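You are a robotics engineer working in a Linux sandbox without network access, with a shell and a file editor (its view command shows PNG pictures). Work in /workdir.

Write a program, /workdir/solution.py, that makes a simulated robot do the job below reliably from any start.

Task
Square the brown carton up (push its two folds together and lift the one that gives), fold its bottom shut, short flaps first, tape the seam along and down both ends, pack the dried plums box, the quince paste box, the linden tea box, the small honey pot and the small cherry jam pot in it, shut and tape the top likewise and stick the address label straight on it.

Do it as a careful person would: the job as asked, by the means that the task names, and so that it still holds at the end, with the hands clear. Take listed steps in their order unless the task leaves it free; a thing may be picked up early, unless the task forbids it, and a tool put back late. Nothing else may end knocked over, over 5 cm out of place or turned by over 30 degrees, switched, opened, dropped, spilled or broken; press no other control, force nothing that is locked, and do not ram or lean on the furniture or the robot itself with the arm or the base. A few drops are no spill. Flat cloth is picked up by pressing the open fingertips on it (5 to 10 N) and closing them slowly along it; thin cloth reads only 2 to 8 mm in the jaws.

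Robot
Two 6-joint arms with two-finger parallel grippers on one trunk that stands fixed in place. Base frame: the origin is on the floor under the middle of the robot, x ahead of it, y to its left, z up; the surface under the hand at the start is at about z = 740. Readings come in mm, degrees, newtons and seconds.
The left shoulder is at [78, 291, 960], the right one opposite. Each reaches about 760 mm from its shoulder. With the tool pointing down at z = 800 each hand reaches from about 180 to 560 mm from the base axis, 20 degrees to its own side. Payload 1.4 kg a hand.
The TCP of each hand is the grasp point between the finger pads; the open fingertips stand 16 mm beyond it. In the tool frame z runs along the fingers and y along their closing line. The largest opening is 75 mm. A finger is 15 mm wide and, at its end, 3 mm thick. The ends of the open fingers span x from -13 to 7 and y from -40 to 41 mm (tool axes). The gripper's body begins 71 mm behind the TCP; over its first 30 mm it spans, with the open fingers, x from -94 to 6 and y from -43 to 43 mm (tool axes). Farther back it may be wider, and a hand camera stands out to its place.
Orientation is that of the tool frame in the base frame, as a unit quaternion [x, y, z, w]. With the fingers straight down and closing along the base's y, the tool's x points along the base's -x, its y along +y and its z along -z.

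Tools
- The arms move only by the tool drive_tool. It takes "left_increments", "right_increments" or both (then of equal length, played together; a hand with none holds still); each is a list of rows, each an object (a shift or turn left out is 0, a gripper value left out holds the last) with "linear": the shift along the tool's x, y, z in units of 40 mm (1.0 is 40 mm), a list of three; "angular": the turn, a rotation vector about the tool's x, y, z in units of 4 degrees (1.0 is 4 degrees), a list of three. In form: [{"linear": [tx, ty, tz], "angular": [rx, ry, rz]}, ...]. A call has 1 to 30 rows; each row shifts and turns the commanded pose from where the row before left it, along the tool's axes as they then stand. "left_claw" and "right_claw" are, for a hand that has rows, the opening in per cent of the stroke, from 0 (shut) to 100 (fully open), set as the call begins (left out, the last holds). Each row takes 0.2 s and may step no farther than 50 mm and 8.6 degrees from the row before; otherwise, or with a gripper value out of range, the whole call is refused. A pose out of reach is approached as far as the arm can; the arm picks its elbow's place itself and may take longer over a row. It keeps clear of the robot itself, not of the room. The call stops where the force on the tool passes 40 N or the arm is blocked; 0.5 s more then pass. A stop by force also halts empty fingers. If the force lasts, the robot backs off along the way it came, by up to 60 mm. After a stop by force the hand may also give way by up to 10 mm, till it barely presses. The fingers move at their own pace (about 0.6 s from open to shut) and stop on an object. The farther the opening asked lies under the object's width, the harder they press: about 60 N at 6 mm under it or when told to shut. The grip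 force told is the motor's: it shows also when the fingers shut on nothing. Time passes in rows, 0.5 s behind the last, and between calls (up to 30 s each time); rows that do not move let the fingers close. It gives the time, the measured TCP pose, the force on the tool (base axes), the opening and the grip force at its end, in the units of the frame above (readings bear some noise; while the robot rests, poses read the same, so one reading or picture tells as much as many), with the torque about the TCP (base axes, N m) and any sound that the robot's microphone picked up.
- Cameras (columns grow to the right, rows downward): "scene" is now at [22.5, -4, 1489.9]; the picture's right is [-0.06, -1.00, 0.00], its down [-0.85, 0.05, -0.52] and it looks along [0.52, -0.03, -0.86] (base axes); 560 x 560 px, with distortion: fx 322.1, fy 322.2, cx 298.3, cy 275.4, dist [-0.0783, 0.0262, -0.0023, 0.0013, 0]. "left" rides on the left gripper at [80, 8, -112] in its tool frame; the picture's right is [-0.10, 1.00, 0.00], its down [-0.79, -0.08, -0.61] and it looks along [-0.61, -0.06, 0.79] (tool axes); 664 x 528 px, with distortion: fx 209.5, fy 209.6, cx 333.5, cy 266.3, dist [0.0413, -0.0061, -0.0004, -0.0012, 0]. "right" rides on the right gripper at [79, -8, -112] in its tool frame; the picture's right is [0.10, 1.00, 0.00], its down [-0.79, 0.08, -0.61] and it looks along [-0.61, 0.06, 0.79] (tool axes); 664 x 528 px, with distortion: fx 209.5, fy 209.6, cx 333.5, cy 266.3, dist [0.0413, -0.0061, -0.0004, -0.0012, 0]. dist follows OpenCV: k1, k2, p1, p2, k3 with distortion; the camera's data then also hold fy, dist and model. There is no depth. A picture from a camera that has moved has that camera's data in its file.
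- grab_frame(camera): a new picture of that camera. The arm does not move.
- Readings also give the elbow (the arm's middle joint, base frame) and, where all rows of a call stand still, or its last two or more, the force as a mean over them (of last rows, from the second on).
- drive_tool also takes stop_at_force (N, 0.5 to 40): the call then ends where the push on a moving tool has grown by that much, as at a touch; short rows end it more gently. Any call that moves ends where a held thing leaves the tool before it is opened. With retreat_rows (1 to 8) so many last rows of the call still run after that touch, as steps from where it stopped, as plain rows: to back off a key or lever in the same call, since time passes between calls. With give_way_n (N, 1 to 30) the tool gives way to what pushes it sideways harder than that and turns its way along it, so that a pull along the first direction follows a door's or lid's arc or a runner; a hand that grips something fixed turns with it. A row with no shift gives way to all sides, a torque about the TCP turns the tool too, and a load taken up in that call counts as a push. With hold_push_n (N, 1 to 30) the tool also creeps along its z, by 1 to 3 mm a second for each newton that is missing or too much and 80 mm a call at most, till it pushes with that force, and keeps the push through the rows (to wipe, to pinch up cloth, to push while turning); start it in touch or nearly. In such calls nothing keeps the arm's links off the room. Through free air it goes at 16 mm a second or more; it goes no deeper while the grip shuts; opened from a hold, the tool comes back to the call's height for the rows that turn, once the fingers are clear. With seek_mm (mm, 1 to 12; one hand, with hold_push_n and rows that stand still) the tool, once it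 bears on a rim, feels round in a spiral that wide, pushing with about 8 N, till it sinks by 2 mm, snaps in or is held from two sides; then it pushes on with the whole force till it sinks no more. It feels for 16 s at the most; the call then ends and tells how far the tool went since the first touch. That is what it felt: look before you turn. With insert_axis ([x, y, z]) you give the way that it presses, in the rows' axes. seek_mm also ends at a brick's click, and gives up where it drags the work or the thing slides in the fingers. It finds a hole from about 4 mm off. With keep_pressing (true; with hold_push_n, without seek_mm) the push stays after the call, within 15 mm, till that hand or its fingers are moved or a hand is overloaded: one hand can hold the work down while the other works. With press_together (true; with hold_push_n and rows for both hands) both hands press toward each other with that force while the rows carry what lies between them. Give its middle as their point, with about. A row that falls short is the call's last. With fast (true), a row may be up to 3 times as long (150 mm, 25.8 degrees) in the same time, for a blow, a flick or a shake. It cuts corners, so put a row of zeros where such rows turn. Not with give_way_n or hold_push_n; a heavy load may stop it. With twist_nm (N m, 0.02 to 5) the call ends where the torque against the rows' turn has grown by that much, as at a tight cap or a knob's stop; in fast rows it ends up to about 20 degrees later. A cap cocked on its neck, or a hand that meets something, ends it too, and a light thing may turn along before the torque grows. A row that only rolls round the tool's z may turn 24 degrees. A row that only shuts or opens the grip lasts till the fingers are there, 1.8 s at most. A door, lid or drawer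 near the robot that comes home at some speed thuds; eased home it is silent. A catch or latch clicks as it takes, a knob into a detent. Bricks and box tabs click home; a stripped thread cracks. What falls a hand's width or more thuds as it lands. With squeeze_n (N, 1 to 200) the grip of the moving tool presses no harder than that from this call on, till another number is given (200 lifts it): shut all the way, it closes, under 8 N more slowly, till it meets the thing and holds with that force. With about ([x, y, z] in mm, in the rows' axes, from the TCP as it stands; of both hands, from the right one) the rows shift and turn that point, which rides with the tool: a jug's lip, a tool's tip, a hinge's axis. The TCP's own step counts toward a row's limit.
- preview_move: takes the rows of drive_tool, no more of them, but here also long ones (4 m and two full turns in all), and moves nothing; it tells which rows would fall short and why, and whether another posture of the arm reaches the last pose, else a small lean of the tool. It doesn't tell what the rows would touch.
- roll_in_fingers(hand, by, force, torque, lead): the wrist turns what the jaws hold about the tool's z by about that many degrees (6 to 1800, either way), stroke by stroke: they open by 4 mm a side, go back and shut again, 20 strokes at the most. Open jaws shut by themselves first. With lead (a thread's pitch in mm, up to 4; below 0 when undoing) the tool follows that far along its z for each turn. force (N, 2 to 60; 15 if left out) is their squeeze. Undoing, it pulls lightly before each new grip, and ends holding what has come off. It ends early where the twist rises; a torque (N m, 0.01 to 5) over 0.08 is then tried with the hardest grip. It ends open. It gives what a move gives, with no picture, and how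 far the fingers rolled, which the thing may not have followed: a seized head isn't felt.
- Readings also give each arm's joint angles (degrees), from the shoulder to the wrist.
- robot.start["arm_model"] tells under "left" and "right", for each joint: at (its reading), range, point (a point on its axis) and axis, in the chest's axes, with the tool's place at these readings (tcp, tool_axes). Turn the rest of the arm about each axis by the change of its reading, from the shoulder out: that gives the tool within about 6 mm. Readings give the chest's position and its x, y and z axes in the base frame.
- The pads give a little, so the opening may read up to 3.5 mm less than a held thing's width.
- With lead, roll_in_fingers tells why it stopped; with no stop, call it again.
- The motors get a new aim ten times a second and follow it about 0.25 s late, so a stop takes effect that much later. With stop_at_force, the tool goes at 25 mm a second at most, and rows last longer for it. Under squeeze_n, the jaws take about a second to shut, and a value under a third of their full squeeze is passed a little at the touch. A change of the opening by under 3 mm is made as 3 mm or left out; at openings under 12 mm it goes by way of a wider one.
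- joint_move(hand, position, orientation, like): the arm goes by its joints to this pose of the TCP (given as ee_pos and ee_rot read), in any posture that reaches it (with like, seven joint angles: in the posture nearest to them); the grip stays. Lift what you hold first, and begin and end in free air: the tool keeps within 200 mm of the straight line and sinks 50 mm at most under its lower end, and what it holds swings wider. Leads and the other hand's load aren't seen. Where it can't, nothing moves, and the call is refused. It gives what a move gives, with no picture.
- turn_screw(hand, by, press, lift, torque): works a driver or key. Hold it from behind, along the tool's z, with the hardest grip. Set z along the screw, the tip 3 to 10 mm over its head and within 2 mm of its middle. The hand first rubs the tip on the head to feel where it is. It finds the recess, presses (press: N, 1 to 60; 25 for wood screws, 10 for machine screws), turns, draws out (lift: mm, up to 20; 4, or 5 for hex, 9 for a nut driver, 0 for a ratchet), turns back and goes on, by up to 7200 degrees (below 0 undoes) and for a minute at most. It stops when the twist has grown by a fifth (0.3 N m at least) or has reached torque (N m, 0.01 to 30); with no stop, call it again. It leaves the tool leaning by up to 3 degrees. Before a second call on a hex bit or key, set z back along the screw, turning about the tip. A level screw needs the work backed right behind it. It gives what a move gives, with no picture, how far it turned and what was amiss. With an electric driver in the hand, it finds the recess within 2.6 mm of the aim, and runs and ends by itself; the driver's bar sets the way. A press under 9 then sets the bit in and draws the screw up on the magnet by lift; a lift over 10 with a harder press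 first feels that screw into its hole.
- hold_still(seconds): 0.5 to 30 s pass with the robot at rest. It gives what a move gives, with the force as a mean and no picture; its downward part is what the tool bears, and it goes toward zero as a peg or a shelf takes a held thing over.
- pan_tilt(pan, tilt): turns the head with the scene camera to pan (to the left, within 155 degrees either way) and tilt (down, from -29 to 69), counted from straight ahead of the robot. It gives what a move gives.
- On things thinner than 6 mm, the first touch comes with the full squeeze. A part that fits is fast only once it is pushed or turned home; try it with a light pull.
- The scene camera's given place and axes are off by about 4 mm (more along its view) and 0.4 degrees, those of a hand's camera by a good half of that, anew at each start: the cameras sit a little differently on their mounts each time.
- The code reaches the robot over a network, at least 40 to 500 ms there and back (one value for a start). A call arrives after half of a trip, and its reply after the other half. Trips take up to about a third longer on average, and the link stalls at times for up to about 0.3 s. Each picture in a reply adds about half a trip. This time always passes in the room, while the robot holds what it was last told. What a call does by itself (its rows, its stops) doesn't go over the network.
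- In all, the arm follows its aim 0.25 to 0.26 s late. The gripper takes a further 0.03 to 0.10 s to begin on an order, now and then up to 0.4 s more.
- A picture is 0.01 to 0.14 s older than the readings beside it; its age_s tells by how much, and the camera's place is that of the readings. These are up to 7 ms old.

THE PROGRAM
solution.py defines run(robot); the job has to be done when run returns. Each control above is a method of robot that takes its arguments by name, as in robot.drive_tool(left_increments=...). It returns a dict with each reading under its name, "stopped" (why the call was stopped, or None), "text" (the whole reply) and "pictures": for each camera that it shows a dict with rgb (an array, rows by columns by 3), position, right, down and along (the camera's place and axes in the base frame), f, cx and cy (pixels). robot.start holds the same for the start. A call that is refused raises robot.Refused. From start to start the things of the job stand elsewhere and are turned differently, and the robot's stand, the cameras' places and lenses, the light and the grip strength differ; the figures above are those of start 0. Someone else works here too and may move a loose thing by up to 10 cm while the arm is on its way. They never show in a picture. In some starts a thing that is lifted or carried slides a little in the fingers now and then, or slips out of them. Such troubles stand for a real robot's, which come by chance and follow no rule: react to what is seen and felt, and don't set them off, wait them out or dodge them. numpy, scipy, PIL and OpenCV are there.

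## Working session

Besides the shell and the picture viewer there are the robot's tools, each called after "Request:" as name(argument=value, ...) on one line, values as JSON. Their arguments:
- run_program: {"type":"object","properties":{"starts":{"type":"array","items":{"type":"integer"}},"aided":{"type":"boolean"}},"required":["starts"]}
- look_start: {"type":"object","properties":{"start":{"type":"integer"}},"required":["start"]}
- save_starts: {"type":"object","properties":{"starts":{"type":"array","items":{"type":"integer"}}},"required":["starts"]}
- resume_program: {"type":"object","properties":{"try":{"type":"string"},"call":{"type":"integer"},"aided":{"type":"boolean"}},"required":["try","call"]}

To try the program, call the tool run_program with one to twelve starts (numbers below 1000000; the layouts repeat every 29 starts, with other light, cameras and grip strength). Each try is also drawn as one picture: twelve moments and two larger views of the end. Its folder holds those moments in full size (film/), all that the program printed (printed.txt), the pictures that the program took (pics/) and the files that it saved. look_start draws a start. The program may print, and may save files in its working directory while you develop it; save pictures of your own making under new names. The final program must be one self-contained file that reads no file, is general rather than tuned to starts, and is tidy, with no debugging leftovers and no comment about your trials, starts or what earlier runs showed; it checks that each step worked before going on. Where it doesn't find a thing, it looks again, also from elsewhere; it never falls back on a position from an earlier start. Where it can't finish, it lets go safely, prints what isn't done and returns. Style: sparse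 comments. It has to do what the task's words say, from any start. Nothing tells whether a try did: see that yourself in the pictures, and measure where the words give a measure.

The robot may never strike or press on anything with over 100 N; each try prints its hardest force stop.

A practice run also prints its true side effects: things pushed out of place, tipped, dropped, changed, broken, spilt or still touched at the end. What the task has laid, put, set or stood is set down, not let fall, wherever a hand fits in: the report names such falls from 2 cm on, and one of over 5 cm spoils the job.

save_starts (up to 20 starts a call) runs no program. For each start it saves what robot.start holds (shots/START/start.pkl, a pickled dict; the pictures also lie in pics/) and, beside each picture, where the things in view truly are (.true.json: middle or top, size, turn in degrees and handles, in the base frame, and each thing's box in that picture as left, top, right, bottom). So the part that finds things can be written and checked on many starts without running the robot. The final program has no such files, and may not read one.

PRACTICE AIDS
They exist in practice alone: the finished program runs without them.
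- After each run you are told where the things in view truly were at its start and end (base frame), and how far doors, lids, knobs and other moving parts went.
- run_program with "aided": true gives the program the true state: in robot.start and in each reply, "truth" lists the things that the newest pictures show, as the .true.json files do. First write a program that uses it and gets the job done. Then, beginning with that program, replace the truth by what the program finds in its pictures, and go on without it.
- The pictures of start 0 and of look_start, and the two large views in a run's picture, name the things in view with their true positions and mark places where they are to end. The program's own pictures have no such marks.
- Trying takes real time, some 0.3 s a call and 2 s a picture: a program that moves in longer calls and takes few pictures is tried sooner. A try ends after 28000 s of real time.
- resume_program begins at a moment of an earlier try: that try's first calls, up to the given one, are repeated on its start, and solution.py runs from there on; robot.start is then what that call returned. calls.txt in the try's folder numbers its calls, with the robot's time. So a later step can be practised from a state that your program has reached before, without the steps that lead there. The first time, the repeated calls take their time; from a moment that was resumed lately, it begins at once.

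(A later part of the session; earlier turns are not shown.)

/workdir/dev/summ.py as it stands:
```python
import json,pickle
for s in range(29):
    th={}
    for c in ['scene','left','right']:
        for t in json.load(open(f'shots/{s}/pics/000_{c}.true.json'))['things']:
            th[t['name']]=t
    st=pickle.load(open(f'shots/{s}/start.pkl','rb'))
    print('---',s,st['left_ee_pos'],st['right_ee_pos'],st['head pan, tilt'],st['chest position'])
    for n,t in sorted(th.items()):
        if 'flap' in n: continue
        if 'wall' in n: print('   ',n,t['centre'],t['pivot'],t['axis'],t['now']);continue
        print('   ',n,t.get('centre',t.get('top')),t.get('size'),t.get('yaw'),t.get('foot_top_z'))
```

```bash
cd /workdir; for s in 3 12 11; do python3 -c "
import json
for c in ['scene']:
  for t in json.load(open('shots/$s/pics/000_'+c+'.true.json'))['things']:
    if 'carton' in t['name'] or 'gun' in t['name'] or 'tape' in t['name'] or 'label' in t['name']: print(t)
"; echo; done; python3 -c "
from PIL import Image
W=Image.new('RGB',(560*3,400*3))
for i,s in enumerate([11,13,20,21,27,28,10,16,19]):
    im=Image.open(f'shots/{s}/pics/000_scene.png').crop((0,40,560,440))
    W.paste(im,((i%3)*560,(i//3)*400))
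W.save('dev/m.png')"
```

```text
{'name': 'brown carton', 'centre': [440.0, 54.0, 742.0], 'size': [220.0, 101.0, 4.0], 'yaw': -112.0, 'tilt': 0, 'foot_top_z': [740.0, 743.0]}
{'name': 'brown carton inside', 'top': [399.0, 70.0, 818.0], 'size': [208.0, 138.0], 'yaw': -112.0}
{'name': 'address label', 'centre': [464.0, 301.0, 815.0], 'size': [76.0, 114.0, 0.0], 'yaw': -65.0, 'tilt': 0, 'foot_top_z': [814.0, 816.0], 'box': [154, 229, 195, 274]}
{'name': 'red tape gun', 'centre': [444.0, -322.0, 769.0], 'size': [307.0, 125.0, 58.0], 'yaw': -1.0, 'tilt': 0, 'foot_top_z': [740.0, 798.0], 'handles': [[350.0, -337.0, 769.0]], 'box': [381, 206, 432, 311]}
{'name': 'label feeder', 'centre': [488.0, 312.0, 777.0], 'size': [120.0, 118.0, 75.0], 'yaw': -65.0, 'tilt': 0, 'foot_top_z': [740.0, 815.0], 'box': [145, 220, 206, 280]}
{'name': 'brown carton right wall', 'centre': [371.0, -118.0, 744.0], 'moves': 'turns', 'axis': [-0.93, 0.37, 0.0], 'pivot': [399.0, -48.0, 743.0], 'now': 2.0, 'shut_open': [90.0, 0.0]}
{'name': 'brown carton right top flap', 'centre': [450.0, -150.0, 744.0], 'handles': [[478.0, -161.0, 744.0]], 'moves': 'turns', 'axis': [-0.37, -0.93, 0.03], 'pivot': [415.0, -135.0, 744.0], 'now': -0.0, 'shut_open': [90.0, 0.0]}
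{'name': 'brown carton right bottom flap', 'centre': [293.0, -87.0, 744.0], 'handles': [[274.0, -53.0, 744.0]], 'moves': 'turns', 'axis': [0.37, 0.93, -0.03], 'pivot': [328.0, -101.0, 744.0], 'now': -0.0, 'shut_open': [90.0, 0.0]}
{'name': 'brown carton back wall', 'centre': [384.0, -86.0, 751.0], 'moves': 'turns', 'axis': [-0.93, 0.37, 0.0], 'pivot': [344.0, -188.0, 749.0], 'now': 178.0, 'shut_open': [90.0, 0.0], 'box': [277, 255, 369, 313]}
{'name': 'brown carton back top flap', 'centre': [467.0, -119.0, 751.0], 'handles': [[495.0, -130.0, 751.0]], 'moves': 'turns', 'axis': [0.37, 0.93, 0.0], 'pivot': [431.0, -104.0, 751.0], 'now': 0.0, 'shut_open': [90.0, 0.0], 'box': [292, 235, 373, 278]}
{'name': 'brown carton back bottom flap', 'centre': [302.0, -53.0, 751.0], 'handles': [[261.0, -75.0, 751.0]], 'moves': 'turns', 'axis': [-0.37, -0.93, 0.0], 'pivot': [337.0, -67.0, 751.0], 'now': 0.0, 'shut_open': [90.0, 0.0], 'box': [268, 287, 358, 340]}

{'name': 'brown carton', 'centre': [440.0, 25.0, 742.0], 'size': [220.0, 101.0, 4.0], 'yaw': -90.0, 'tilt': 0, 'foot_top_z': [740.0, 743.0]}
{'name': 'brown carton inside', 'top': [395.0, 25.0, 818.0], 'size': [208.0, 138.0], 'yaw': -90.0}
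{'name': 'address label', 'centre': [550.0, 240.0, 815.0], 'size': [76.0, 114.0, 0.0], 'yaw': -90.0, 'tilt': 0, 'foot_top_z': [814.0, 816.0], 'box': [213, 202, 219, 217]}
{'name': 'red tape gun', 'centre': [456.0, -341.0, 769.0], 'size': [307.0, 125.0, 58.0], 'yaw': 2.0, 'tilt': 0, 'foot_top_z': [740.0, 798.0], 'handles': [[363.0, -362.0, 769.0]], 'box': [376, 183, 423, 276]}
{'name': 'brown carton left bottom flap', 'centre': [355.0, 60.0, 748.0], 'handles': [[325.0, 36.0, 749.0]], 'moves': 'turns', 'axis': [0.0, -1.0, 0.03], 'pivot': [393.0, 60.0, 748.0], 'now': 0.0, 'shut_open': [90.0, 0.0], 'box': [248, 254, 297, 279]}
{'name': 'brown carton front bottom flap', 'centre': [351.0, 25.0, 742.0], 'handles': [[321.0, 61.0, 742.0]], 'moves': 'turns', 'axis': [0.0, 1.0, 0.0], 'pivot': [389.0, 25.0, 742.0], 'now': 0.0, 'shut_open': [90.0, 0.0], 'box': [249, 255, 321, 281]}
{'name': 'brown carton left wall', 'centre': [440.0, 60.0, 748.0], 'moves': 'turns', 'axis': [-1.0, 0.0, 0.0], 'pivot': [440.0, -15.0, 749.0], 'now': 2.0, 'shut_open': [90.0, 0.0], 'box': [248, 227, 297, 256]}
{'name': 'brown carton right bottom flap', 'centre': [355.0, -160.0, 744.0], 'handles': [[325.0, -136.0, 744.0]], 'moves': 'turns', 'axis': [0.0, 1.0, -0.03], 'pivot': [393.0, -160.0, 744.0], 'now': -0.0, 'shut_open': [90.0, 0.0]}
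{'name': 'brown carton left top flap', 'centre': [525.0, 60.0, 748.0], 'handles': [[555.0, 60.0, 748.0]], 'moves': 'turns', 'axis': [0.0, 1.0, -0.03], 'pivot': [487.0, 60.0, 748.0], 'now': 0.0, 'shut_open': [90.0, 0.0], 'box': [250, 208, 295, 229]}
{'name': 'brown carton back bottom flap', 'centre': [351.0, -125.0, 751.0], 'handles': [[321.0, -161.0, 751.0]], 'moves': 'turns', 'axis': [0.0, -1.0, 0.0], 'pivot': [389.0, -125.0, 751.0], 'now': 0.0, 'shut_open': [90.0, 0.0], 'box': [298, 252, 372, 278]}
{'name': 'label feeder', 'centre': [576.0, 240.0, 777.0], 'size': [120.0, 118.0, 75.0], 'yaw': -90.0, 'tilt': 0, 'foot_top_z': [740.0, 815.0], 'box': [206, 179, 237, 222]}

{'name': 'brown carton inside', 'top': [409.0, -43.0, 818.0], 'size': [208.0, 138.0], 'yaw': 5.0}
{'name': 'address label', 'centre': [526.0, 226.0, 815.0], 'size': [76.0, 114.0, 0.0], 'yaw': -83.0, 'tilt': 0, 'foot_top_z': [814.0, 816.0], 'box': [207, 282, 232, 314]}
{'name': 'red tape gun', 'centre': [467.0, -266.0, 769.0], 'size': [307.0, 125.0, 58.0], 'yaw': 13.0, 'tilt': 0, 'foot_top_z': [740.0, 798.0], 'handles': [[380.0, -304.0, 769.0]], 'box': [346, 274, 402, 360]}
{'name': 'label feeder', 'centre': [552.0, 230.0, 777.0], 'size': [120.0, 118.0, 75.0], 'yaw': -83.0, 'tilt': 0, 'foot_top_z': [740.0, 815.0], 'box': [202, 276, 243, 319]}
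```

View /workdir/dev/m.png

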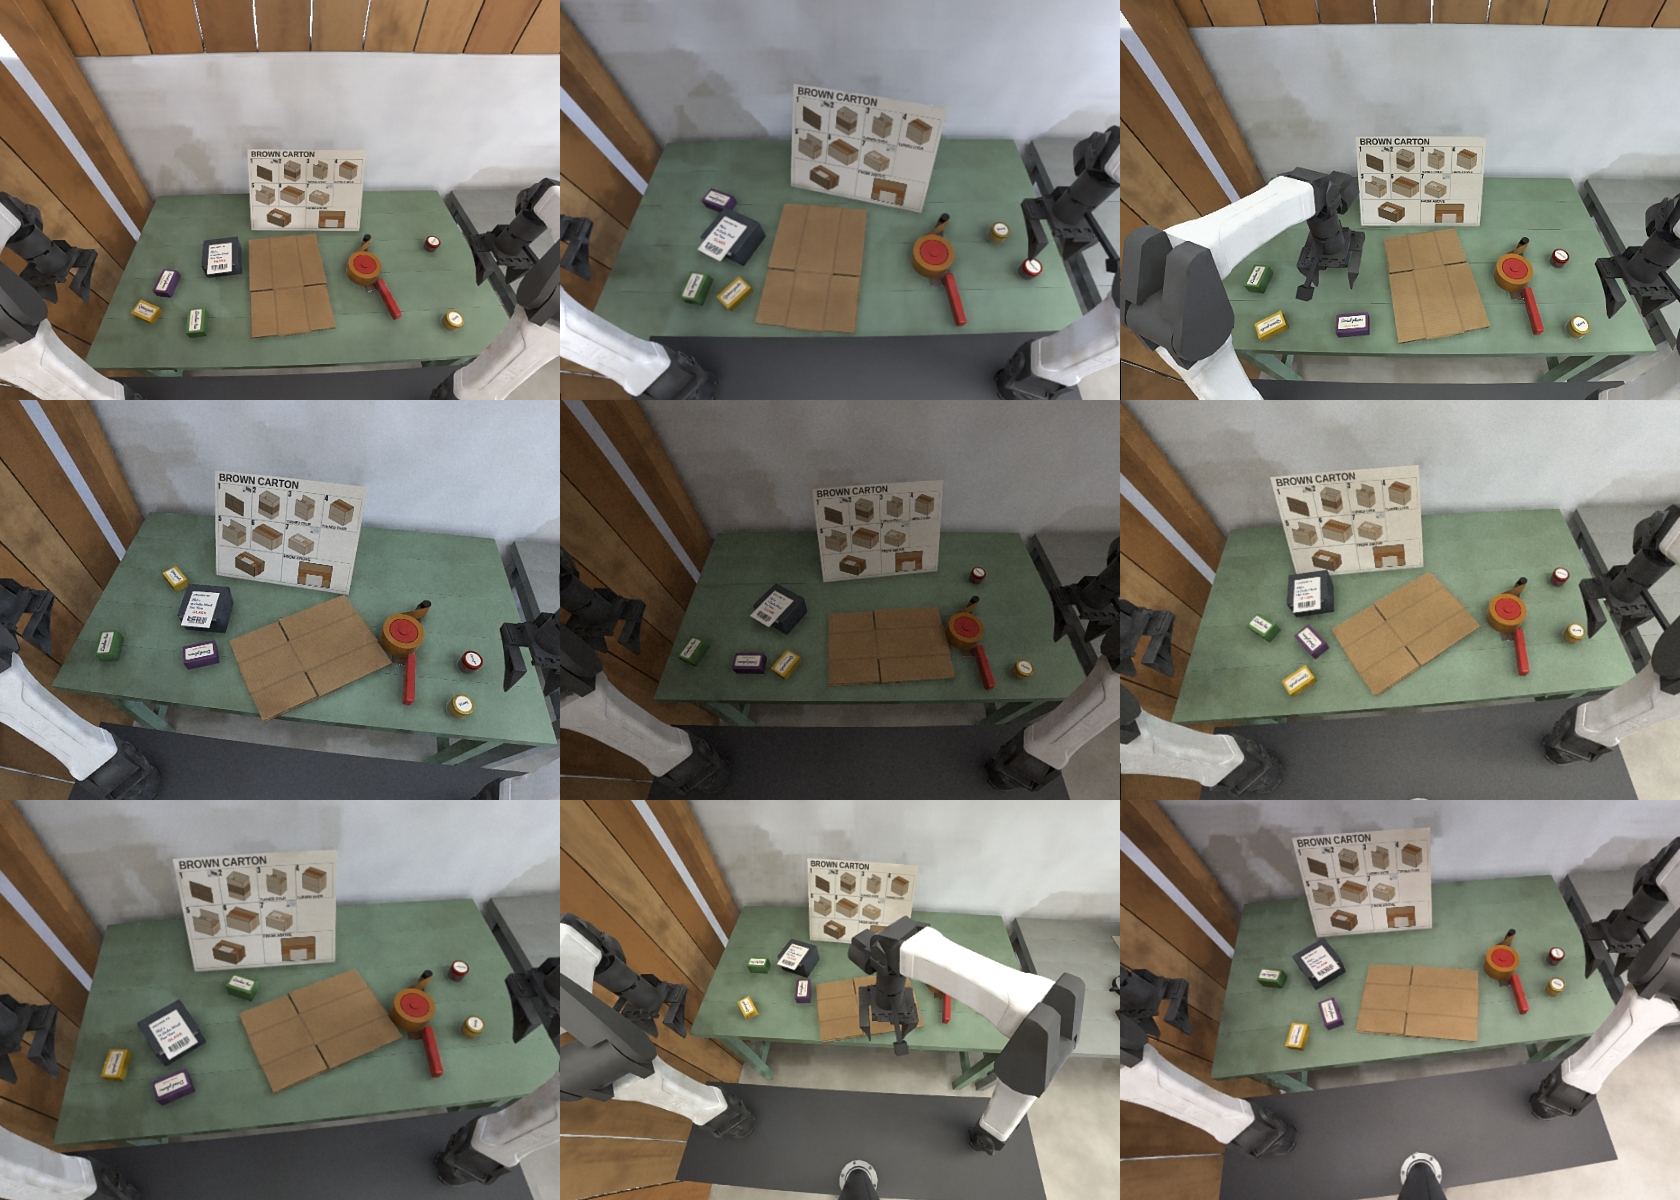

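```bash
cd /workdir
cat > dev/kin.py <<'E'
import numpy as np
from scipy.spatial.transform import Rotation as Rot
J=[0,1,3,4,5,6]
def rv(axis,deg):
    a=np.asarray(axis,float); a=a/np.linalg.norm(a); t=np.radians(deg)
    K=np.array([[0,-a[2],a[1]],[a[2],0,-a[0]],[-a[1],a[0],0]])
    return np.eye(3)+np.sin(t)*K+(1-np.cos(t))*K@K
class Kin:
    def __init__(s,start,side):
        m=start['arm_model'][side]
        s.c=np.array(start['chest position']); 
        s.at=np.array(m['at'])[J]; s.rng=np.array(m['range'])[J]
        s.pt=np.array(m['point'])[J]+s.c; s.ax=np.array(m['axis'])[J]
        s.tcp=np.array(m['tcp'])+s.c; s.R=Rot.from_matrix(np.array(m['tool_axes']).T).as_matrix()
    def fk(s,q,full=False):
        R=np.eye(3);t=np.zeros(3);P=[];A=[]
        for i in range(6):
            P.append(R@s.pt[i]+t);A.append(R@s.ax[i])
            Ri=rv(s.ax[i],q[i]-s.at[i])
            t=t+R@(s.pt[i]-Ri@s.pt[i]);R=R@Ri
        p=R@s.tcp+t
        if full: return p,R@s.R,np.array(P),np.array(A)
        return p,R@s.R
    def jac(s,q):
        p,R,P,A=s.fk(q,True)
        return p,R,np.vstack([np.cross(A,p-P).T,A.T])
    def ik(s,p,R,q0,it=60,margin=0):
        q=np.array(q0,float);W=np.array([1,1,1,200,200,200.])
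        for _ in range(it):
            pp,RR,Jm=s.jac(q)
            e=np.r_[p-pp,Rot.from_matrix(R@RR.T).as_rotvec()]*W
            if np.linalg.norm(e)<.05:break
            Jw=Jm*W[:,None]
            dq=np.degrees(np.linalg.solve(Jw.T@Jw+25*np.eye(6),Jw.T@e))
            dq*=min(1,20/np.abs(dq).max())
            q=np.clip(q+dq,s.rng[:,0]+margin,s.rng[:,1]-margin)
        return q,np.linalg.norm(e)
E
python3 - <<'E'
import sys,pickle;sys.path.insert(0,'dev')
from kin import *
np.set_printoptions(precision=1,suppress=True,linewidth=150)
st=pickle.load(open('shots/0/start.pkl','rb'))
for side in ['left','right']:
    k=Kin(st,side)
    for q in [[0,0,90,0,90,0],[0,0,90,90,90,0],[0,90,2,0,90,0]]:
        p,R,P,A=k.fk(q,True);print(side,q,p,'\n',R.T,'\n',np.c_[P,A])
E
```

```text
left [0, 0, 90, 0, 90, 0] [ 565.2  300.  1239.7] 
 [[-0. -0. -1.]
 [ 0.  1. -0.]
 [ 1. -0. -0.]] 
 [[  59.9  300.   918.9    0.     0.    -1. ]
 [  79.9  300.   959.8    0.     1.     0. ]
 [  79.9  300.  1223.8    0.     1.    -0. ]
 [ 325.   299.9 1283.8    0.     1.     0. ]
 [ 399.   300.  1323.2    0.    -0.     1. ]
 [ 434.3  300.  1283.7   -1.     0.     0. ]]
left [0, 0, 90, 90, 90, 0] [ 280.9  300.  1043.5] 
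 [[-1. -0.  0.]
 [-0.  1. -0.]
 [-0. -0. -1.]] 
 [[  59.9  300.   918.9    0.     0.    -1. ]
 [  79.9  300.   959.8    0.     1.     0. ]
 [  79.9  300.  1223.8    0.     1.    -0. ]
 [ 325.   299.9 1283.8    0.     1.     0. ]
 [ 364.4  300.  1209.8    1.    -0.    -0. ]
 [ 324.9  300.  1174.5    0.     0.     1. ]]
left [0, 90, 2, 0, 90, 0] [829.5 300.  958.8] 
 [[-0. -0. -1.]
 [ 0.  1. -0.]
 [ 1. -0. -0.]] 
 [[  59.9  300.   918.9    0.     0.    -1. ]
 [  79.9  300.   959.8    0.     1.     0. ]
 [ 343.9  299.9  959.8    0.     1.    -0. ]
 [ 591.   299.9 1011.2    0.     1.     0. ]
 [ 666.3  300.  1048.     0.    -0.     1. ]
 [ 700.2  300.  1007.3   -1.     0.     0. ]]
right [0, 0, 90, 0, 90, 0] [ 565.2 -300.  1239.8] 
 [[ 0.  0. -1.]
 [ 0.  1.  0.]
 [ 1. -0.  0.]] 
 [[  59.9 -300.   918.9    0.     0.     1. ]
 [  79.9 -299.9  959.8    0.     1.     0. ]
 [  79.9 -300.  1223.8    0.     1.    -0. ]
 [ 324.9 -299.9 1283.8    0.     1.     0. ]
 [ 398.9 -300.  1323.3    0.    -0.    -1. ]
 [ 434.2 -300.1 1283.7    1.     0.     0. ]]
right [0, 0, 90, 90, 90, 0] [ 280.9 -300.  1043.5] 
 [[-1.  0. -0.]
 [ 0.  1.  0.]
 [ 0.  0. -1.]] 
 [[  59.9 -300.   918.9    0.     0.     1. ]
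 [  79.9 -299.9  959.8    0.     1.     0. ]
 [  79.9 -300.  1223.8    0.     1.    -0. ]
 [ 324.9 -299.9 1283.8    0.     1.     0. ]
 [ 364.5 -300.  1209.8   -1.     0.    -0. ]
 [ 324.9 -300.  1174.5    0.     0.    -1. ]]
right [0, 90, 2, 0, 90, 0] [ 829.5 -300.   958.9] 
 [[-0.  0. -1.]
 [ 0.  1.  0.]
 [ 1. -0. -0.]] 
 [[  59.9 -300.   918.9    0.     0.     1. ]
 [  79.9 -299.9  959.8    0.     1.     0. ]
 [ 343.9 -300.   959.8    0.     1.    -0. ]
 [ 590.9 -300.  1011.2    0.     1.    -0. ]
 [ 666.2 -300.1 1048.2   -0.     0.    -1. ]
 [ 700.1 -300.1 1007.4    1.     0.    -0. ]]
```

```bash
cd /workdir; cat > dev/lib0.py <<'E'
import numpy as np, json
from scipy.spatial.transform import Rotation as Rot
import sys; sys.path.insert(0,'/workdir/dev')
from kin import *
np.set_printoptions(precision=1,suppress=True,linewidth=170)
DOWN=np.diag([-1.,1,-1])
def Rz(a): return rv([0,0,1],a)
def Ry(a): return rv([0,1,0],a)
def Rx(a): return rv([1,0,0],a)
class Bot:
    def __init__(s,robot):
        s.r=robot; s.last=robot.start
        s.cmd={h:s.pose(h) for h in('left','right')}
    def pose(s,h):
        return np.array(s.last[h+'_ee_pos']),Rot.from_quat(s.last[h+'_ee_rot']).as_matrix()
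    def rows(s,p0,R0,p1,R1,n):
        out=[];d=Rot.from_matrix(R0.T@R1).as_rotvec()/n;R=R0
        for i in range(n):
            out.append({'linear':(R.T@(p1-p0)/n/40).tolist(),'angular':(np.degrees(d)/4).tolist()})
            R=R@Rot.from_rotvec(d).as_matrix()
        return out
    def go(s,h,p,R=None,step=30,frm=None,**kw):
        p0,R0=frm or s.pose(h); p=np.array(p,float)
        if R is None:R=R0
        n=int(max(1,np.ceil(np.linalg.norm(p-p0)/step),np.ceil(np.degrees(Rot.from_matrix(R0.T@R).magnitude())/8)))
        s.last=s.r.drive_tool(**{h+'_increments':s.rows(p0,R0,p,R,n)},**kw)
        s.cmd[h]=(p,R)
        pp,RR=s.pose(h)
        print(h,'to',p,'err',pp-p,np.degrees(Rot.from_matrix(RR@R.T).as_rotvec()),'F',s.last[h+'_ft_force'],'t',s.last['time'],s.last['stopped'],s.last[h+'_joint angles'])
        return s.last
E
cat > solution.py <<'E'
import sys; sys.path.insert(0,'/workdir/dev')
from lib0 import *
def run(robot):
    b=Bot(robot)
    print([a for a in dir(robot) if not a.startswith('_')])
    r=b.go('left',[300,300,950],DOWN)
    print(r['text']); print(r.keys(), r['pictures'].keys())
    for i in range(3):
        b.last=robot.drive_tool(left_increments=[{}]); print(b.last['left_ee_pos'],b.last['time'])
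    for i in range(4):
        b.last=robot.drive_tool(left_increments=[{'linear':[0,0,.05]}]); print(b.last['left_ee_pos'],b.last['time'])
    for i in range(4):
        b.last=robot.drive_tool(left_increments=[{'linear':[0,0,-.05]}]); print(b.last['left_ee_pos'],b.last['time'])
    b.go('left',[430,250,870],DOWN)
    r=robot.grab_frame(camera='left'); print(r['text'],r.keys())
    b.go('left',[440,240,790+60],Ry(-35)@DOWN)
    b.go('left',[430,240,790],Ry(-50)@DOWN)
    robot.grab_frame(camera='left')
    b.go('left',[430,240,900],Ry(-50)@DOWN)
    b.go('left',[620,60,900],Rz(-20)@Ry(-30)@DOWN)
    robot.grab_frame(camera='left')
    b.go('left',[680,20,830],Rz(-20)@Ry(-30)@DOWN)
    robot.grab_frame(camera='left')
    b.go('left',[450,300,950],DOWN)
    b.go('right',[420,-340,860],DOWN)
    robot.grab_frame(camera='right')
    b.go('right',[540,-330,840],DOWN)
    robot.grab_frame(camera='right')
    b.go('right',[570,-300,830],Ry(20)@DOWN)
    robot.grab_frame(camera='right')
    b.go('right',[500,-260,840],Rz(-70)@DOWN)
    robot.grab_frame(camera='right')
    b.go('right',[500,-390,840],Rz(70)@DOWN)
    robot.grab_frame(camera='right')
    robot.grab_frame(camera='scene')
E
```

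```text
(no output)
```

Request:
run_program(starts=[12], aided=true)

```text
start 12: the program ran to its end; ended at 45 s after 34 calls; force stops 0; side effects: none; picture: runs/004_start12/film.png
truly, at the start (base frame, mm): brown carton middle [440.0, 25.0, 742.0], turned -90.0 degrees; dried plums box middle [327.0, 244.0, 758.0], turned 77.0 degrees; brown carton inside top [395.0, 25.0, 818.0], turned -90.0 degrees; quince paste box middle [357.0, 420.0, 754.0], turned -6.0 degrees; linden tea box middle [530.0, 435.0, 760.0], turned -176.0 degrees; small honey pot middle [483.0, -488.0, 761.0], turned 83.0 degrees; small cherry jam pot middle [563.0, -473.0, 761.0], turned 130.0 degrees; address label middle [550.0, 240.0, 815.0], turned -90.0 degrees; red tape gun middle [456.0, -341.0, 769.0], turned 2.0 degrees; brown carton left bottom flap middle [355.0, 60.0, 748.0], turned to 0.0 degrees (shut 90.0, open 0.0); brown carton front bottom flap middle [351.0, 25.0, 742.0], turned to 0.0 degrees (shut 90.0, open 0.0); brown carton left wall middle [440.0, 60.0, 748.0], turned to 2.0 degrees (shut 90.0, open 0.0); brown carton right bottom flap middle [355.0, -160.0, 744.0], turned to -0.0 degrees (shut 90.0, open 0.0); brown carton left top flap middle [525.0, 60.0, 748.0], turned to 0.0 degrees (shut 90.0, open 0.0); brown carton back bottom flap middle [351.0, -125.0, 751.0], turned to 0.0 degrees (shut 90.0, open 0.0); label feeder middle [576.0, 240.0, 777.0], turned -90.0 degrees
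truly, at the end (base frame, mm): dried plums box middle [327.0, 244.0, 758.0], turned 77.0 degrees; brown carton inside top [395.0, 25.0, 818.0], turned -90.0 degrees; quince paste box middle [357.0, 420.0, 754.0], turned -6.0 degrees; linden tea box middle [530.0, 435.0, 760.0], turned -176.0 degrees; small honey pot middle [483.0, -488.0, 761.0], turned 83.0 degrees; small cherry jam pot middle [563.0, -473.0, 761.0], turned 130.0 degrees; address label middle [550.0, 240.0, 815.0], turned -90.0 degrees; red tape gun middle [456.0, -341.0, 769.0], turned 2.0 degrees; label feeder middle [576.0, 240.0, 777.0], turned -90.0 degrees; brown carton right top flap middle [525.0, -160.0, 744.0], turned to -0.0 degrees (shut 90.0, open 0.0); brown carton right wall middle [440.0, -160.0, 744.0], turned to 2.0 degrees (shut 90.0, open 0.0); brown carton back top flap middle [529.0, -125.0, 751.0], turned to 0.0 degrees (shut 90.0, open 0.0); brown carton back wall middle [440.0, -125.0, 751.0], turned to 178.0 degrees (shut 90.0, open 0.0); brown carton right bottom flap middle [355.0, -160.0, 744.0], turned to -0.0 degrees (shut 90.0, open 0.0); brown carton left wall middle [440.0, 60.0, 748.0], turned to 2.0 degrees (shut 90.0, open 0.0); brown carton left top flap middle [525.0, 60.0, 748.0], turned to 0.0 degrees (shut 90.0, open 0.0)
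truly, parts that move: brown carton left bottom flap turns from 90 (shut) to 0 (open) degrees: 0 at the start, 0 to 0 on the way, 0 at the end; brown carton front bottom flap turns from 90 (shut) to 0 (open) degrees: 0 at the start, 0 to 0 on the way, 0 at the end; brown carton left wall turns from 90 (shut) to 0 (open) degrees: 2 at the start, 2 to 2 on the way, 2 at the end; brown carton right bottom flap turns from 90 (shut) to 0 (open) degrees: -0 at the start, -0 to -0 on the way, -0 at the end; brown carton left top flap turns from 90 (shut) to 0 (open) degrees: 0 at the start, 0 to 0 on the way, 0 at the end; brown carton back bottom flap turns from 90 (shut) to 0 (open) degrees: 0 at the start, 0 to 0 on the way, 0 at the end; brown carton front top flap turns from 90 (shut) to 0 (open) degrees: 0 at the start, 0 to 0 on the way, 0 at the end; brown carton back top flap turns from 90 (shut) to 0 (open) degrees: 0 at the start, 0 to 0 on the way, 0 at the end
: [-2.3, 66.8]
dict_keys(['stopped', 'text', 'time', 'left_ee_pos', 'left_ee_rot', 'left_ft_force', 'left_moment', 'left_gripper_width', 'left_finger_force', 'left_joint angles', 'left_elbow', 'right_ee_pos', 'right_ee_rot', 'right_ft_force', 'right_moment', 'right_gripper_width', 'right_finger_force', 'right_joint angles', 'right_elbow', "left joints allow a turn about the tool's z of", 'chest position', 'chest axes', 'head pan, tilt', 'truth', 'pictures']) dict_keys([])
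[300.8, 297.8, 952.4] 2.8
[300.7, 297.8, 952.3] 3.8
[300.7, 297.8, 952.3] 4.9
[301.6, 298.0, 951.2] 6.0
[300.8, 298.1, 948.9] 7.1
[300.3, 298.2, 946.9] 8.1
[300.8, 297.9, 945.3] 9.2
[301.0, 298.1, 945.3] 10.3
[300.8, 297.9, 945.4] 11.3
[300.7, 298.2, 945.5] 12.4
[299.0, 298.3, 945.8] 13.5
left to [430. 250. 870.] err [-3.1  1.5  7.6] [-0.2 -0.2 -0.9] F [-5.8, 1.8, -1.3] t 15.5 None [6.7, 34.1, 0.0, 83.6, 62.1, 89.8, 5.8]
taken dict_keys(['stopped', 'text', 'taken', 'truth', 'pictures'])
left to [440. 240. 850.] err [ -9.    2.3 -13.9] [ 0.6  4.3 -0. ] F [5.6, -0.6, -2.3] t 17.9 None [10.4, 15.1, 0.0, 125.0, 9.6, 95.8, 8.7]
left to [430. 240. 790.] err [ 4.6 -0.7  1.1] [-0.3 -0.1  0.6] F [-0.6, 0.3, 2.0] t 19.4 None [12.5, 21.0, 0.0, 146.7, -37.1, 99.8, 8.7]
left to [430. 240. 900.] err [ 9.1 -3.2 11.8] [-1.1 -6.5  0.2] F [-0.7, 1.0, -1.9] t 21.6 None [13.0, -4.0, 0.0, 141.8, -13.6, 100.3, 8.3]
left to [620.  60. 900.] err [-4.9 10.9  4.8] [-0.6 -3.1  2.1] F [-4.1, 2.3, 0.9] t 24.3 None [23.0, 67.8, 0.0, 19.8, 59.5, 93.1, 4.1]
left to [680.  20. 830.] err [-70.2  53.3  72.8] [ 0.  -1.7  1.9] F [-1.8, 1.9, 1.3] t 25.9 None [23.0, 68.3, 0.0, 18.6, 61.6, 93.1, 3.9]
left to [450. 300. 950.] err [  5.8  -3.5 -15.1] [ 0.7  2.3 -0.3] F [7.0, 1.1, 1.2] t 29.3 None [0.7, 42.4, 0.0, 57.3, 82.7, 90.7, 0.4]
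right to [ 420. -340.  860.] err [-4.  -0.4  2. ] [0.2 0.5 0.8] F [-6.0, 0.9, -0.1] t 31.6 None [-5.7, 33.1, 0.0, 88.9, 58.4, 89.8, -6.5]
right to [ 540. -330.  840.] err [15.  -5.6  8.8] [-0.1 -5.  -0.6] F [-2.6, -0.5, 1.1] t 33.9 None [-3.9, 73.8, 0.0, 16.6, 84.6, 89.8, -3.3]
right to [ 570. -300.  830.] err [-28.1 -34.3  16.6] [ -0.  -21.7  -0.7] F [-0.3, -0.7, 1.4] t 35.6 None [-3.9, 74.8, 0.0, 15.5, 88.0, 89.8, -3.2]
right to [ 500. -260.  840.] err [ -9.    1.9 -16.9] [0.2 3.3 2. ] F [8.7, -1.2, -0.5] t 38.8 None [0.1, 49.1, 0.0, 70.9, 63.4, 89.9, 68.1]
right to [ 500. -390.  840.] err [-4.2  2.2  1.1] [-1.1 -0.1 -4.1] F [8.3, -1.2, 0.2] t 43.8 None [-5.6, 46.3, 0.0, 71.7, 61.9, 91.1, -71.5]
```

```bash
cd /workdir; ls runs/004_start12 runs/004_start12/*/; head -30 runs/004_start12/printed.txt | cut -c1-400; cat runs/004_start12/calls.txt | cut -c1-200 | head -20; cat > dev/mont.py <<'E'
import sys
from PIL import Image, ImageDraw
def mont(files,out,cols=3,crop=None,scale=1.0):
    ims=[Image.open(f).convert('RGB') for f in files]
    if crop: ims=[i.crop(crop) for i in ims]
    if scale!=1: ims=[i.resize((int(i.width*scale),int(i.height*scale)),Image.LANCZOS) for i in ims]
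    w=max(i.width for i in ims);h=max(i.height for i in ims);cols=min(cols,len(ims))
    W=Image.new('RGB',(w*cols,h*((len(ims)+cols-1)//cols)))
    for k,(i,f) in enumerate(zip(ims,files)):
        ImageDraw.Draw(i).text((3,3),f.split('/')[-1][:-4],fill=(255,255,0))
        W.paste(i,((k%cols)*w,(k//cols)*h))
    W.save(out)
if __name__=='__main__':
    import argparse
    a=argparse.ArgumentParser();a.add_argument('f',nargs='+');a.add_argument('-c',type=int,default=3);a.add_argument('-s',type=float,default=1);a.add_argument('-b');a.add_argument('-o',default='/workdir/dev/m.png')
    a=a.parse_args();mont(a.f,a.o,a.c,tuple(map(int,a.b.split(','))) if a.b else None,a.s)
E
python3 dev/mont.py $(ls runs/004_start12/pics/*.png | grep -v 000_)
```

```text
runs/004_start12:
calls.txt
film
film.png
pics
printed.txt
solution.py

runs/004_start12/film/:
00_0s.png
01_6s.png
02_11s.png
03_11s.png
04_18s.png
05_24s.png
06_32s.png
07_39s.png
08_44s.png
09_44s.png
10_45s.png
11_45s.png

runs/004_start12/pics/:
000_left.json
000_left.png
000_right.json
000_right.png
000_scene.json
000_scene.png
016_left.json
016_left.png
020_left.json
020_left.png
024_left.json
024_left.png
026_left.json
026_left.png
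030_right.json
030_right.png
032_right.json
032_right.png
034_right.json
034_right.png
037_right.json
037_right.png
039_right.json
039_right.png
041_scene.json
041_scene.png
['Refused', 'start']
left to [300. 300. 950.] err [-1.6 -3.2  2.6] [-0.1  0.9  1.4] F [2.5, -1.1, 1.7] t 1.7 None [0.3, 3.4, 0.0, 107.4, 70.0, 89.9, 1.8]
time: 1.7
left_ee_pos: [298.4, 296.8, 952.6]
left_ee_rot: [-0.012, 1.0, -0.001, -0.008]
left_ft_force: [2.5, -1.1, 1.7]
left_moment: [-0.03, 0.07, 0.02]
left_gripper_width: 75.1
left_finger_force: 0.1
left_joint angles: [0.3, 3.4, 0.0, 107.4, 70.0, 89.9, 1.8]
left_elbow: [96.1, 299.9, 1223.9]
right_ee_pos: [278.0, -442.5, 951.9]
right_ee_rot: [0.005, 1.0, 0.002, -0.005]
right_ft_force: [1.0, -0.5, 0.3]
right_moment: [-0.01, 0.01, -0.01]
right_gripper_width: 75.1
right_finger_force: 0.0
right_joint angles: [-28.5, 6.7, 0.0, 104.1, 69.9, 90.1, -27.9]
right_elbow: [105.1, -324.1, 1221.9]
left joints allow a turn about the tool's z of: [120.0, -120.0]
chest position: [0.1, 0.0, 960.0]
chest axes: [[1.0, 0.0, 0.0], [0.0, 1.0, 0.0], [0.0, 0.0, 1.0]]
head pan, tilt: [-2.3, 66.8]
dict_keys(['stopped', 'text', 'time', 'left_ee_pos', 'left_ee_rot', 'left_ft_force', 'left_moment', 'left_gripper_width', 'left_finger_force', 'left_joint angles', 'left_elbow', 'right_ee_pos', 'right_ee_rot', 'right_ft_force', 'right_moment', 'right_gripper_width', 'right_finger_force', 'right_joint angles', 'right_elbow', "left joints allow a turn about the tool's z of", 'chest position', 'chest
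[300.8, 297.8, 952.4] 2.8
[300.7, 297.8, 952.3] 3.8
[300.7, 297.8, 952.3] 4.9
[301.6, 298.0, 951.2] 6.0
[300.8, 298.1, 948.9] 7.1
[300.3, 298.2, 946.9] 8.1
1 1.7 s drive_tool
2 2.8 s drive_tool
3 3.8 s drive_tool
4 4.9 s drive_tool
5 6.0 s drive_tool
6 7.1 s drive_tool
7 8.1 s drive_tool
8 9.2 s drive_tool
9 10.3 s drive_tool
10 11.3 s drive_tool
11 12.4 s drive_tool
12 13.5 s drive_tool
13 15.5 s drive_tool
14 15.9 s grab_frame
15 17.9 s drive_tool
16 19.4 s drive_tool
17 19.7 s grab_frame
18 21.6 s drive_tool
19 24.3 s drive_tool
20 24.7 s grab_frame
```

View /workdir/dev/m.png

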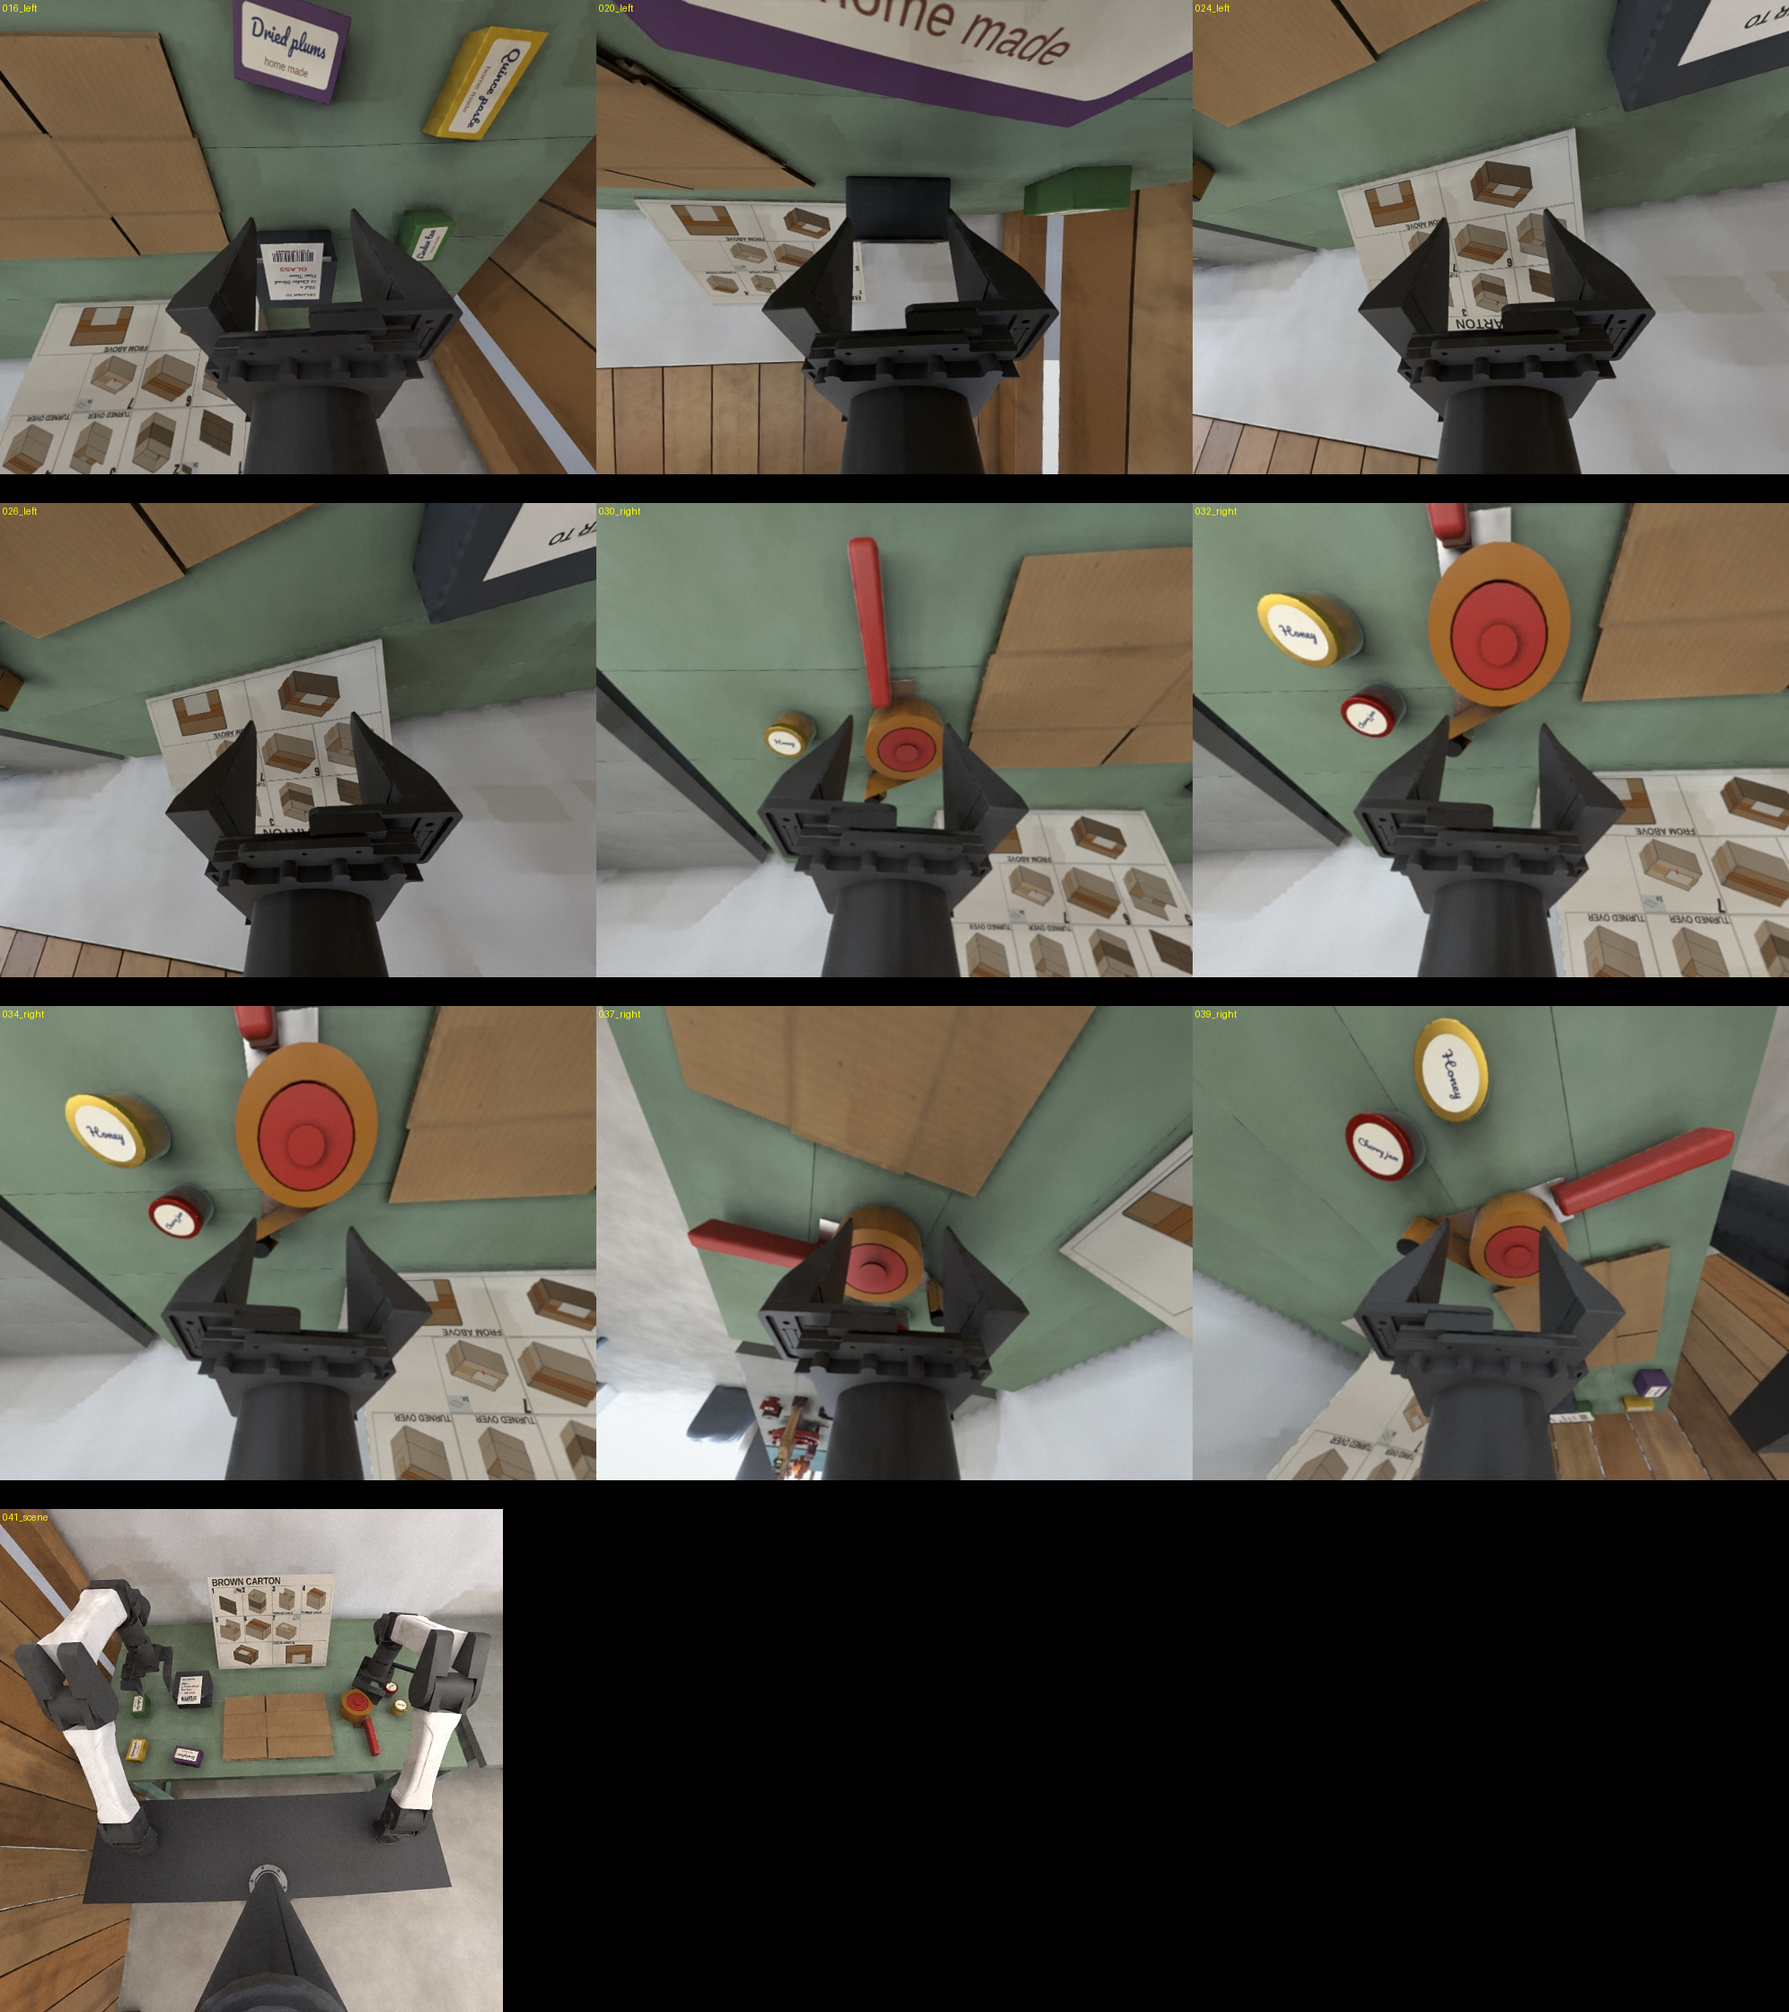

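View /workdir/runs/004_start12/film.png

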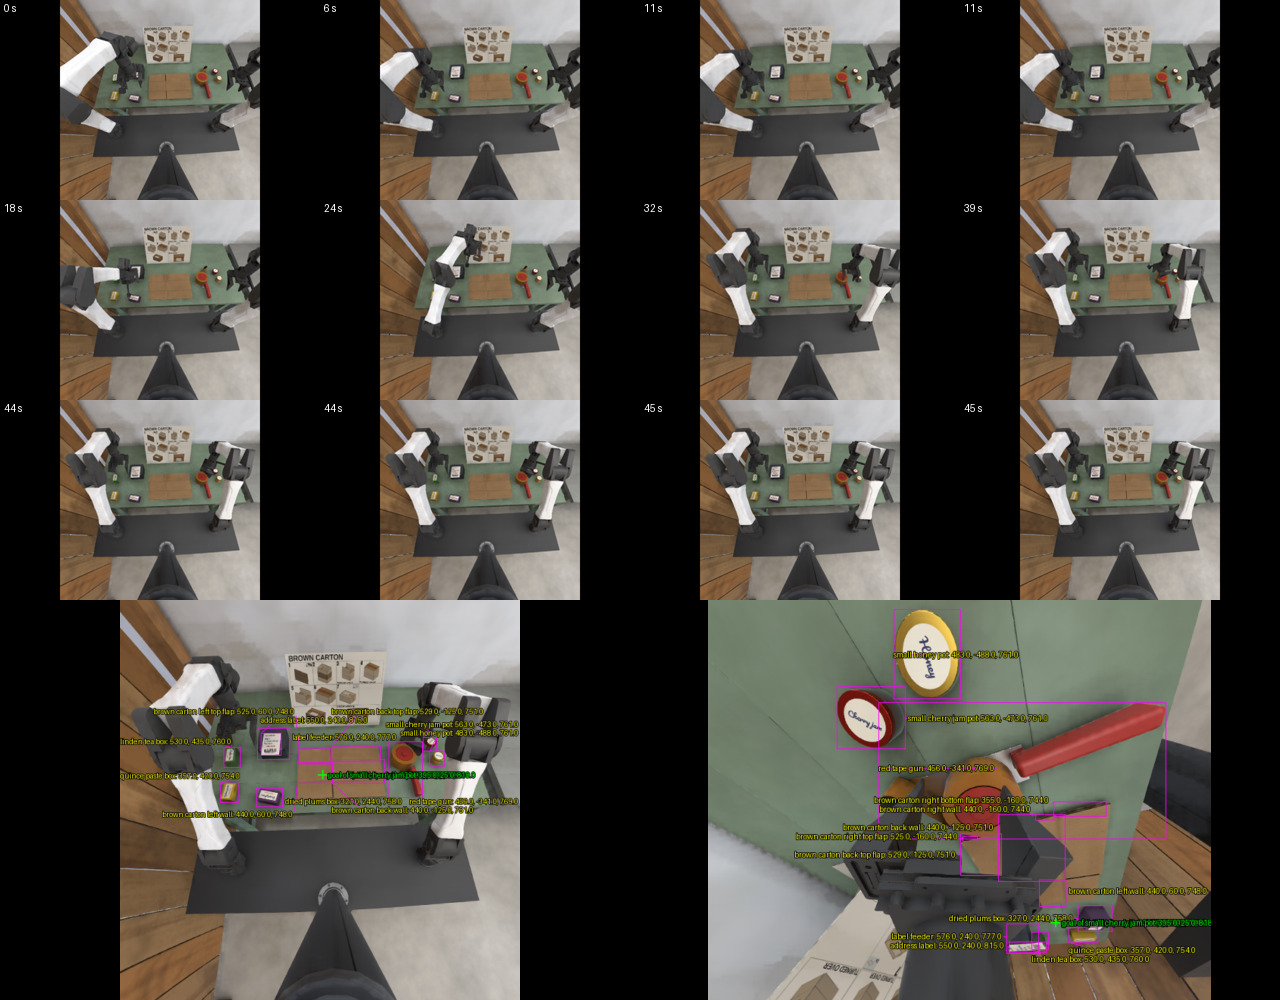

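```bash
cd /workdir; cat >> dev/lib0.py <<'E'
CAMP={'left':np.array([80,8,-112.]),'right':np.array([79,-8,-112.])}
def camrel(start,h):
    c=start['pictures'][h];p=np.array(start[h+'_ee_pos']);R=Rot.from_quat(start[h+'_ee_rot']).as_matrix()
    return R.T@(c['position']-p),R.T@np.c_[c['right'],c['down'],c['along']]
def q6(r,h): return np.array(r[h+'_joint angles'])[J]
def q7(q): return [float(q[0]),float(q[1]),0.,float(q[2]),float(q[3]),float(q[4]),float(q[5])]
def jmove(b,h,p,R,q=None):
    kw={} if q is None else {'like':q7(q)}
    b.last=b.r.joint_move(hand=h,position=[float(x) for x in p],orientation=Rot.from_matrix(R).as_quat().tolist(),**kw)
    b.cmd[h]=(np.array(p,float),R)
    return b.last
E
cat > solution.py <<'E'
import sys; sys.path.insert(0,'/workdir/dev')
from lib0 import *
import pickle
def run(robot):
    b=Bot(robot); rng=np.random.default_rng(1); log=[]
    ins=[t for t in robot.start['truth'] if t['name']=='brown carton inside'][0]
    C=np.array(ins['top'])+Rz(ins['yaw'])@[75,45,0]; C[2]=750
    for h,sg in(('left',1),('right',-1)):
        k=Kin(robot.start,h); jmove(b,h,[280,sg*480,960],DOWN)
    r=robot.grab_frame(camera='scene'); log.append(('scene',b.last,r['pictures']['scene'],None))
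    for h,sg in(('left',1),('right',-1)):
        k=Kin(robot.start,h); cp,cR=camrel(robot.start,h); n=0; qs=[]
        while len(qs)<30:
            q=rng.uniform([-10,-10,25,-60,30,-100],[75,80,140,85,150,100]); p,R,P,A=k.fk(q,True)
            c=p+R@cp; v=(R@cR).T@(C-c); u=v[:2]/v[2]
            pts=np.array([c,p,p+R@[-94,43,-71],p+R@[-94,-43,-71],P[3],P[4]])
            if v[2]<150 or np.linalg.norm(v)>380 or abs(u[0])>.7 or not -.8<u[1]<-.35 or pts[:,2].min()<875 or pts[:,0].max()>600 or pts[:,0].min()<180 or (sg*pts[:,1]).min()<-150 or R[2,2]>0.1: continue
            qs.append(q)
        cur=q6(b.last,h)
        while qs:
            q=qs.pop(int(np.argmin([np.abs(x-cur).max() for x in qs]))); cur=q; p,R=k.fk(q)
            try: r=jmove(b,h,p,R,q)
            except robot.Refused as e: print('refused',e); continue
            r2=robot.hold_still(seconds=0.5)
            g=robot.grab_frame(camera=h); log.append((h,r2,g['pictures'][h],q))
            pp,RR=b.pose(h)
            print(h,q,q6(r,h)-q,q6(r2,h)-q,pp-p,r['time'])
        jmove(b,h,[280,sg*480,960],DOWN)
    pickle.dump((robot.start,log),open('cal.pkl','wb'))
E
```

```text
(no output)
```

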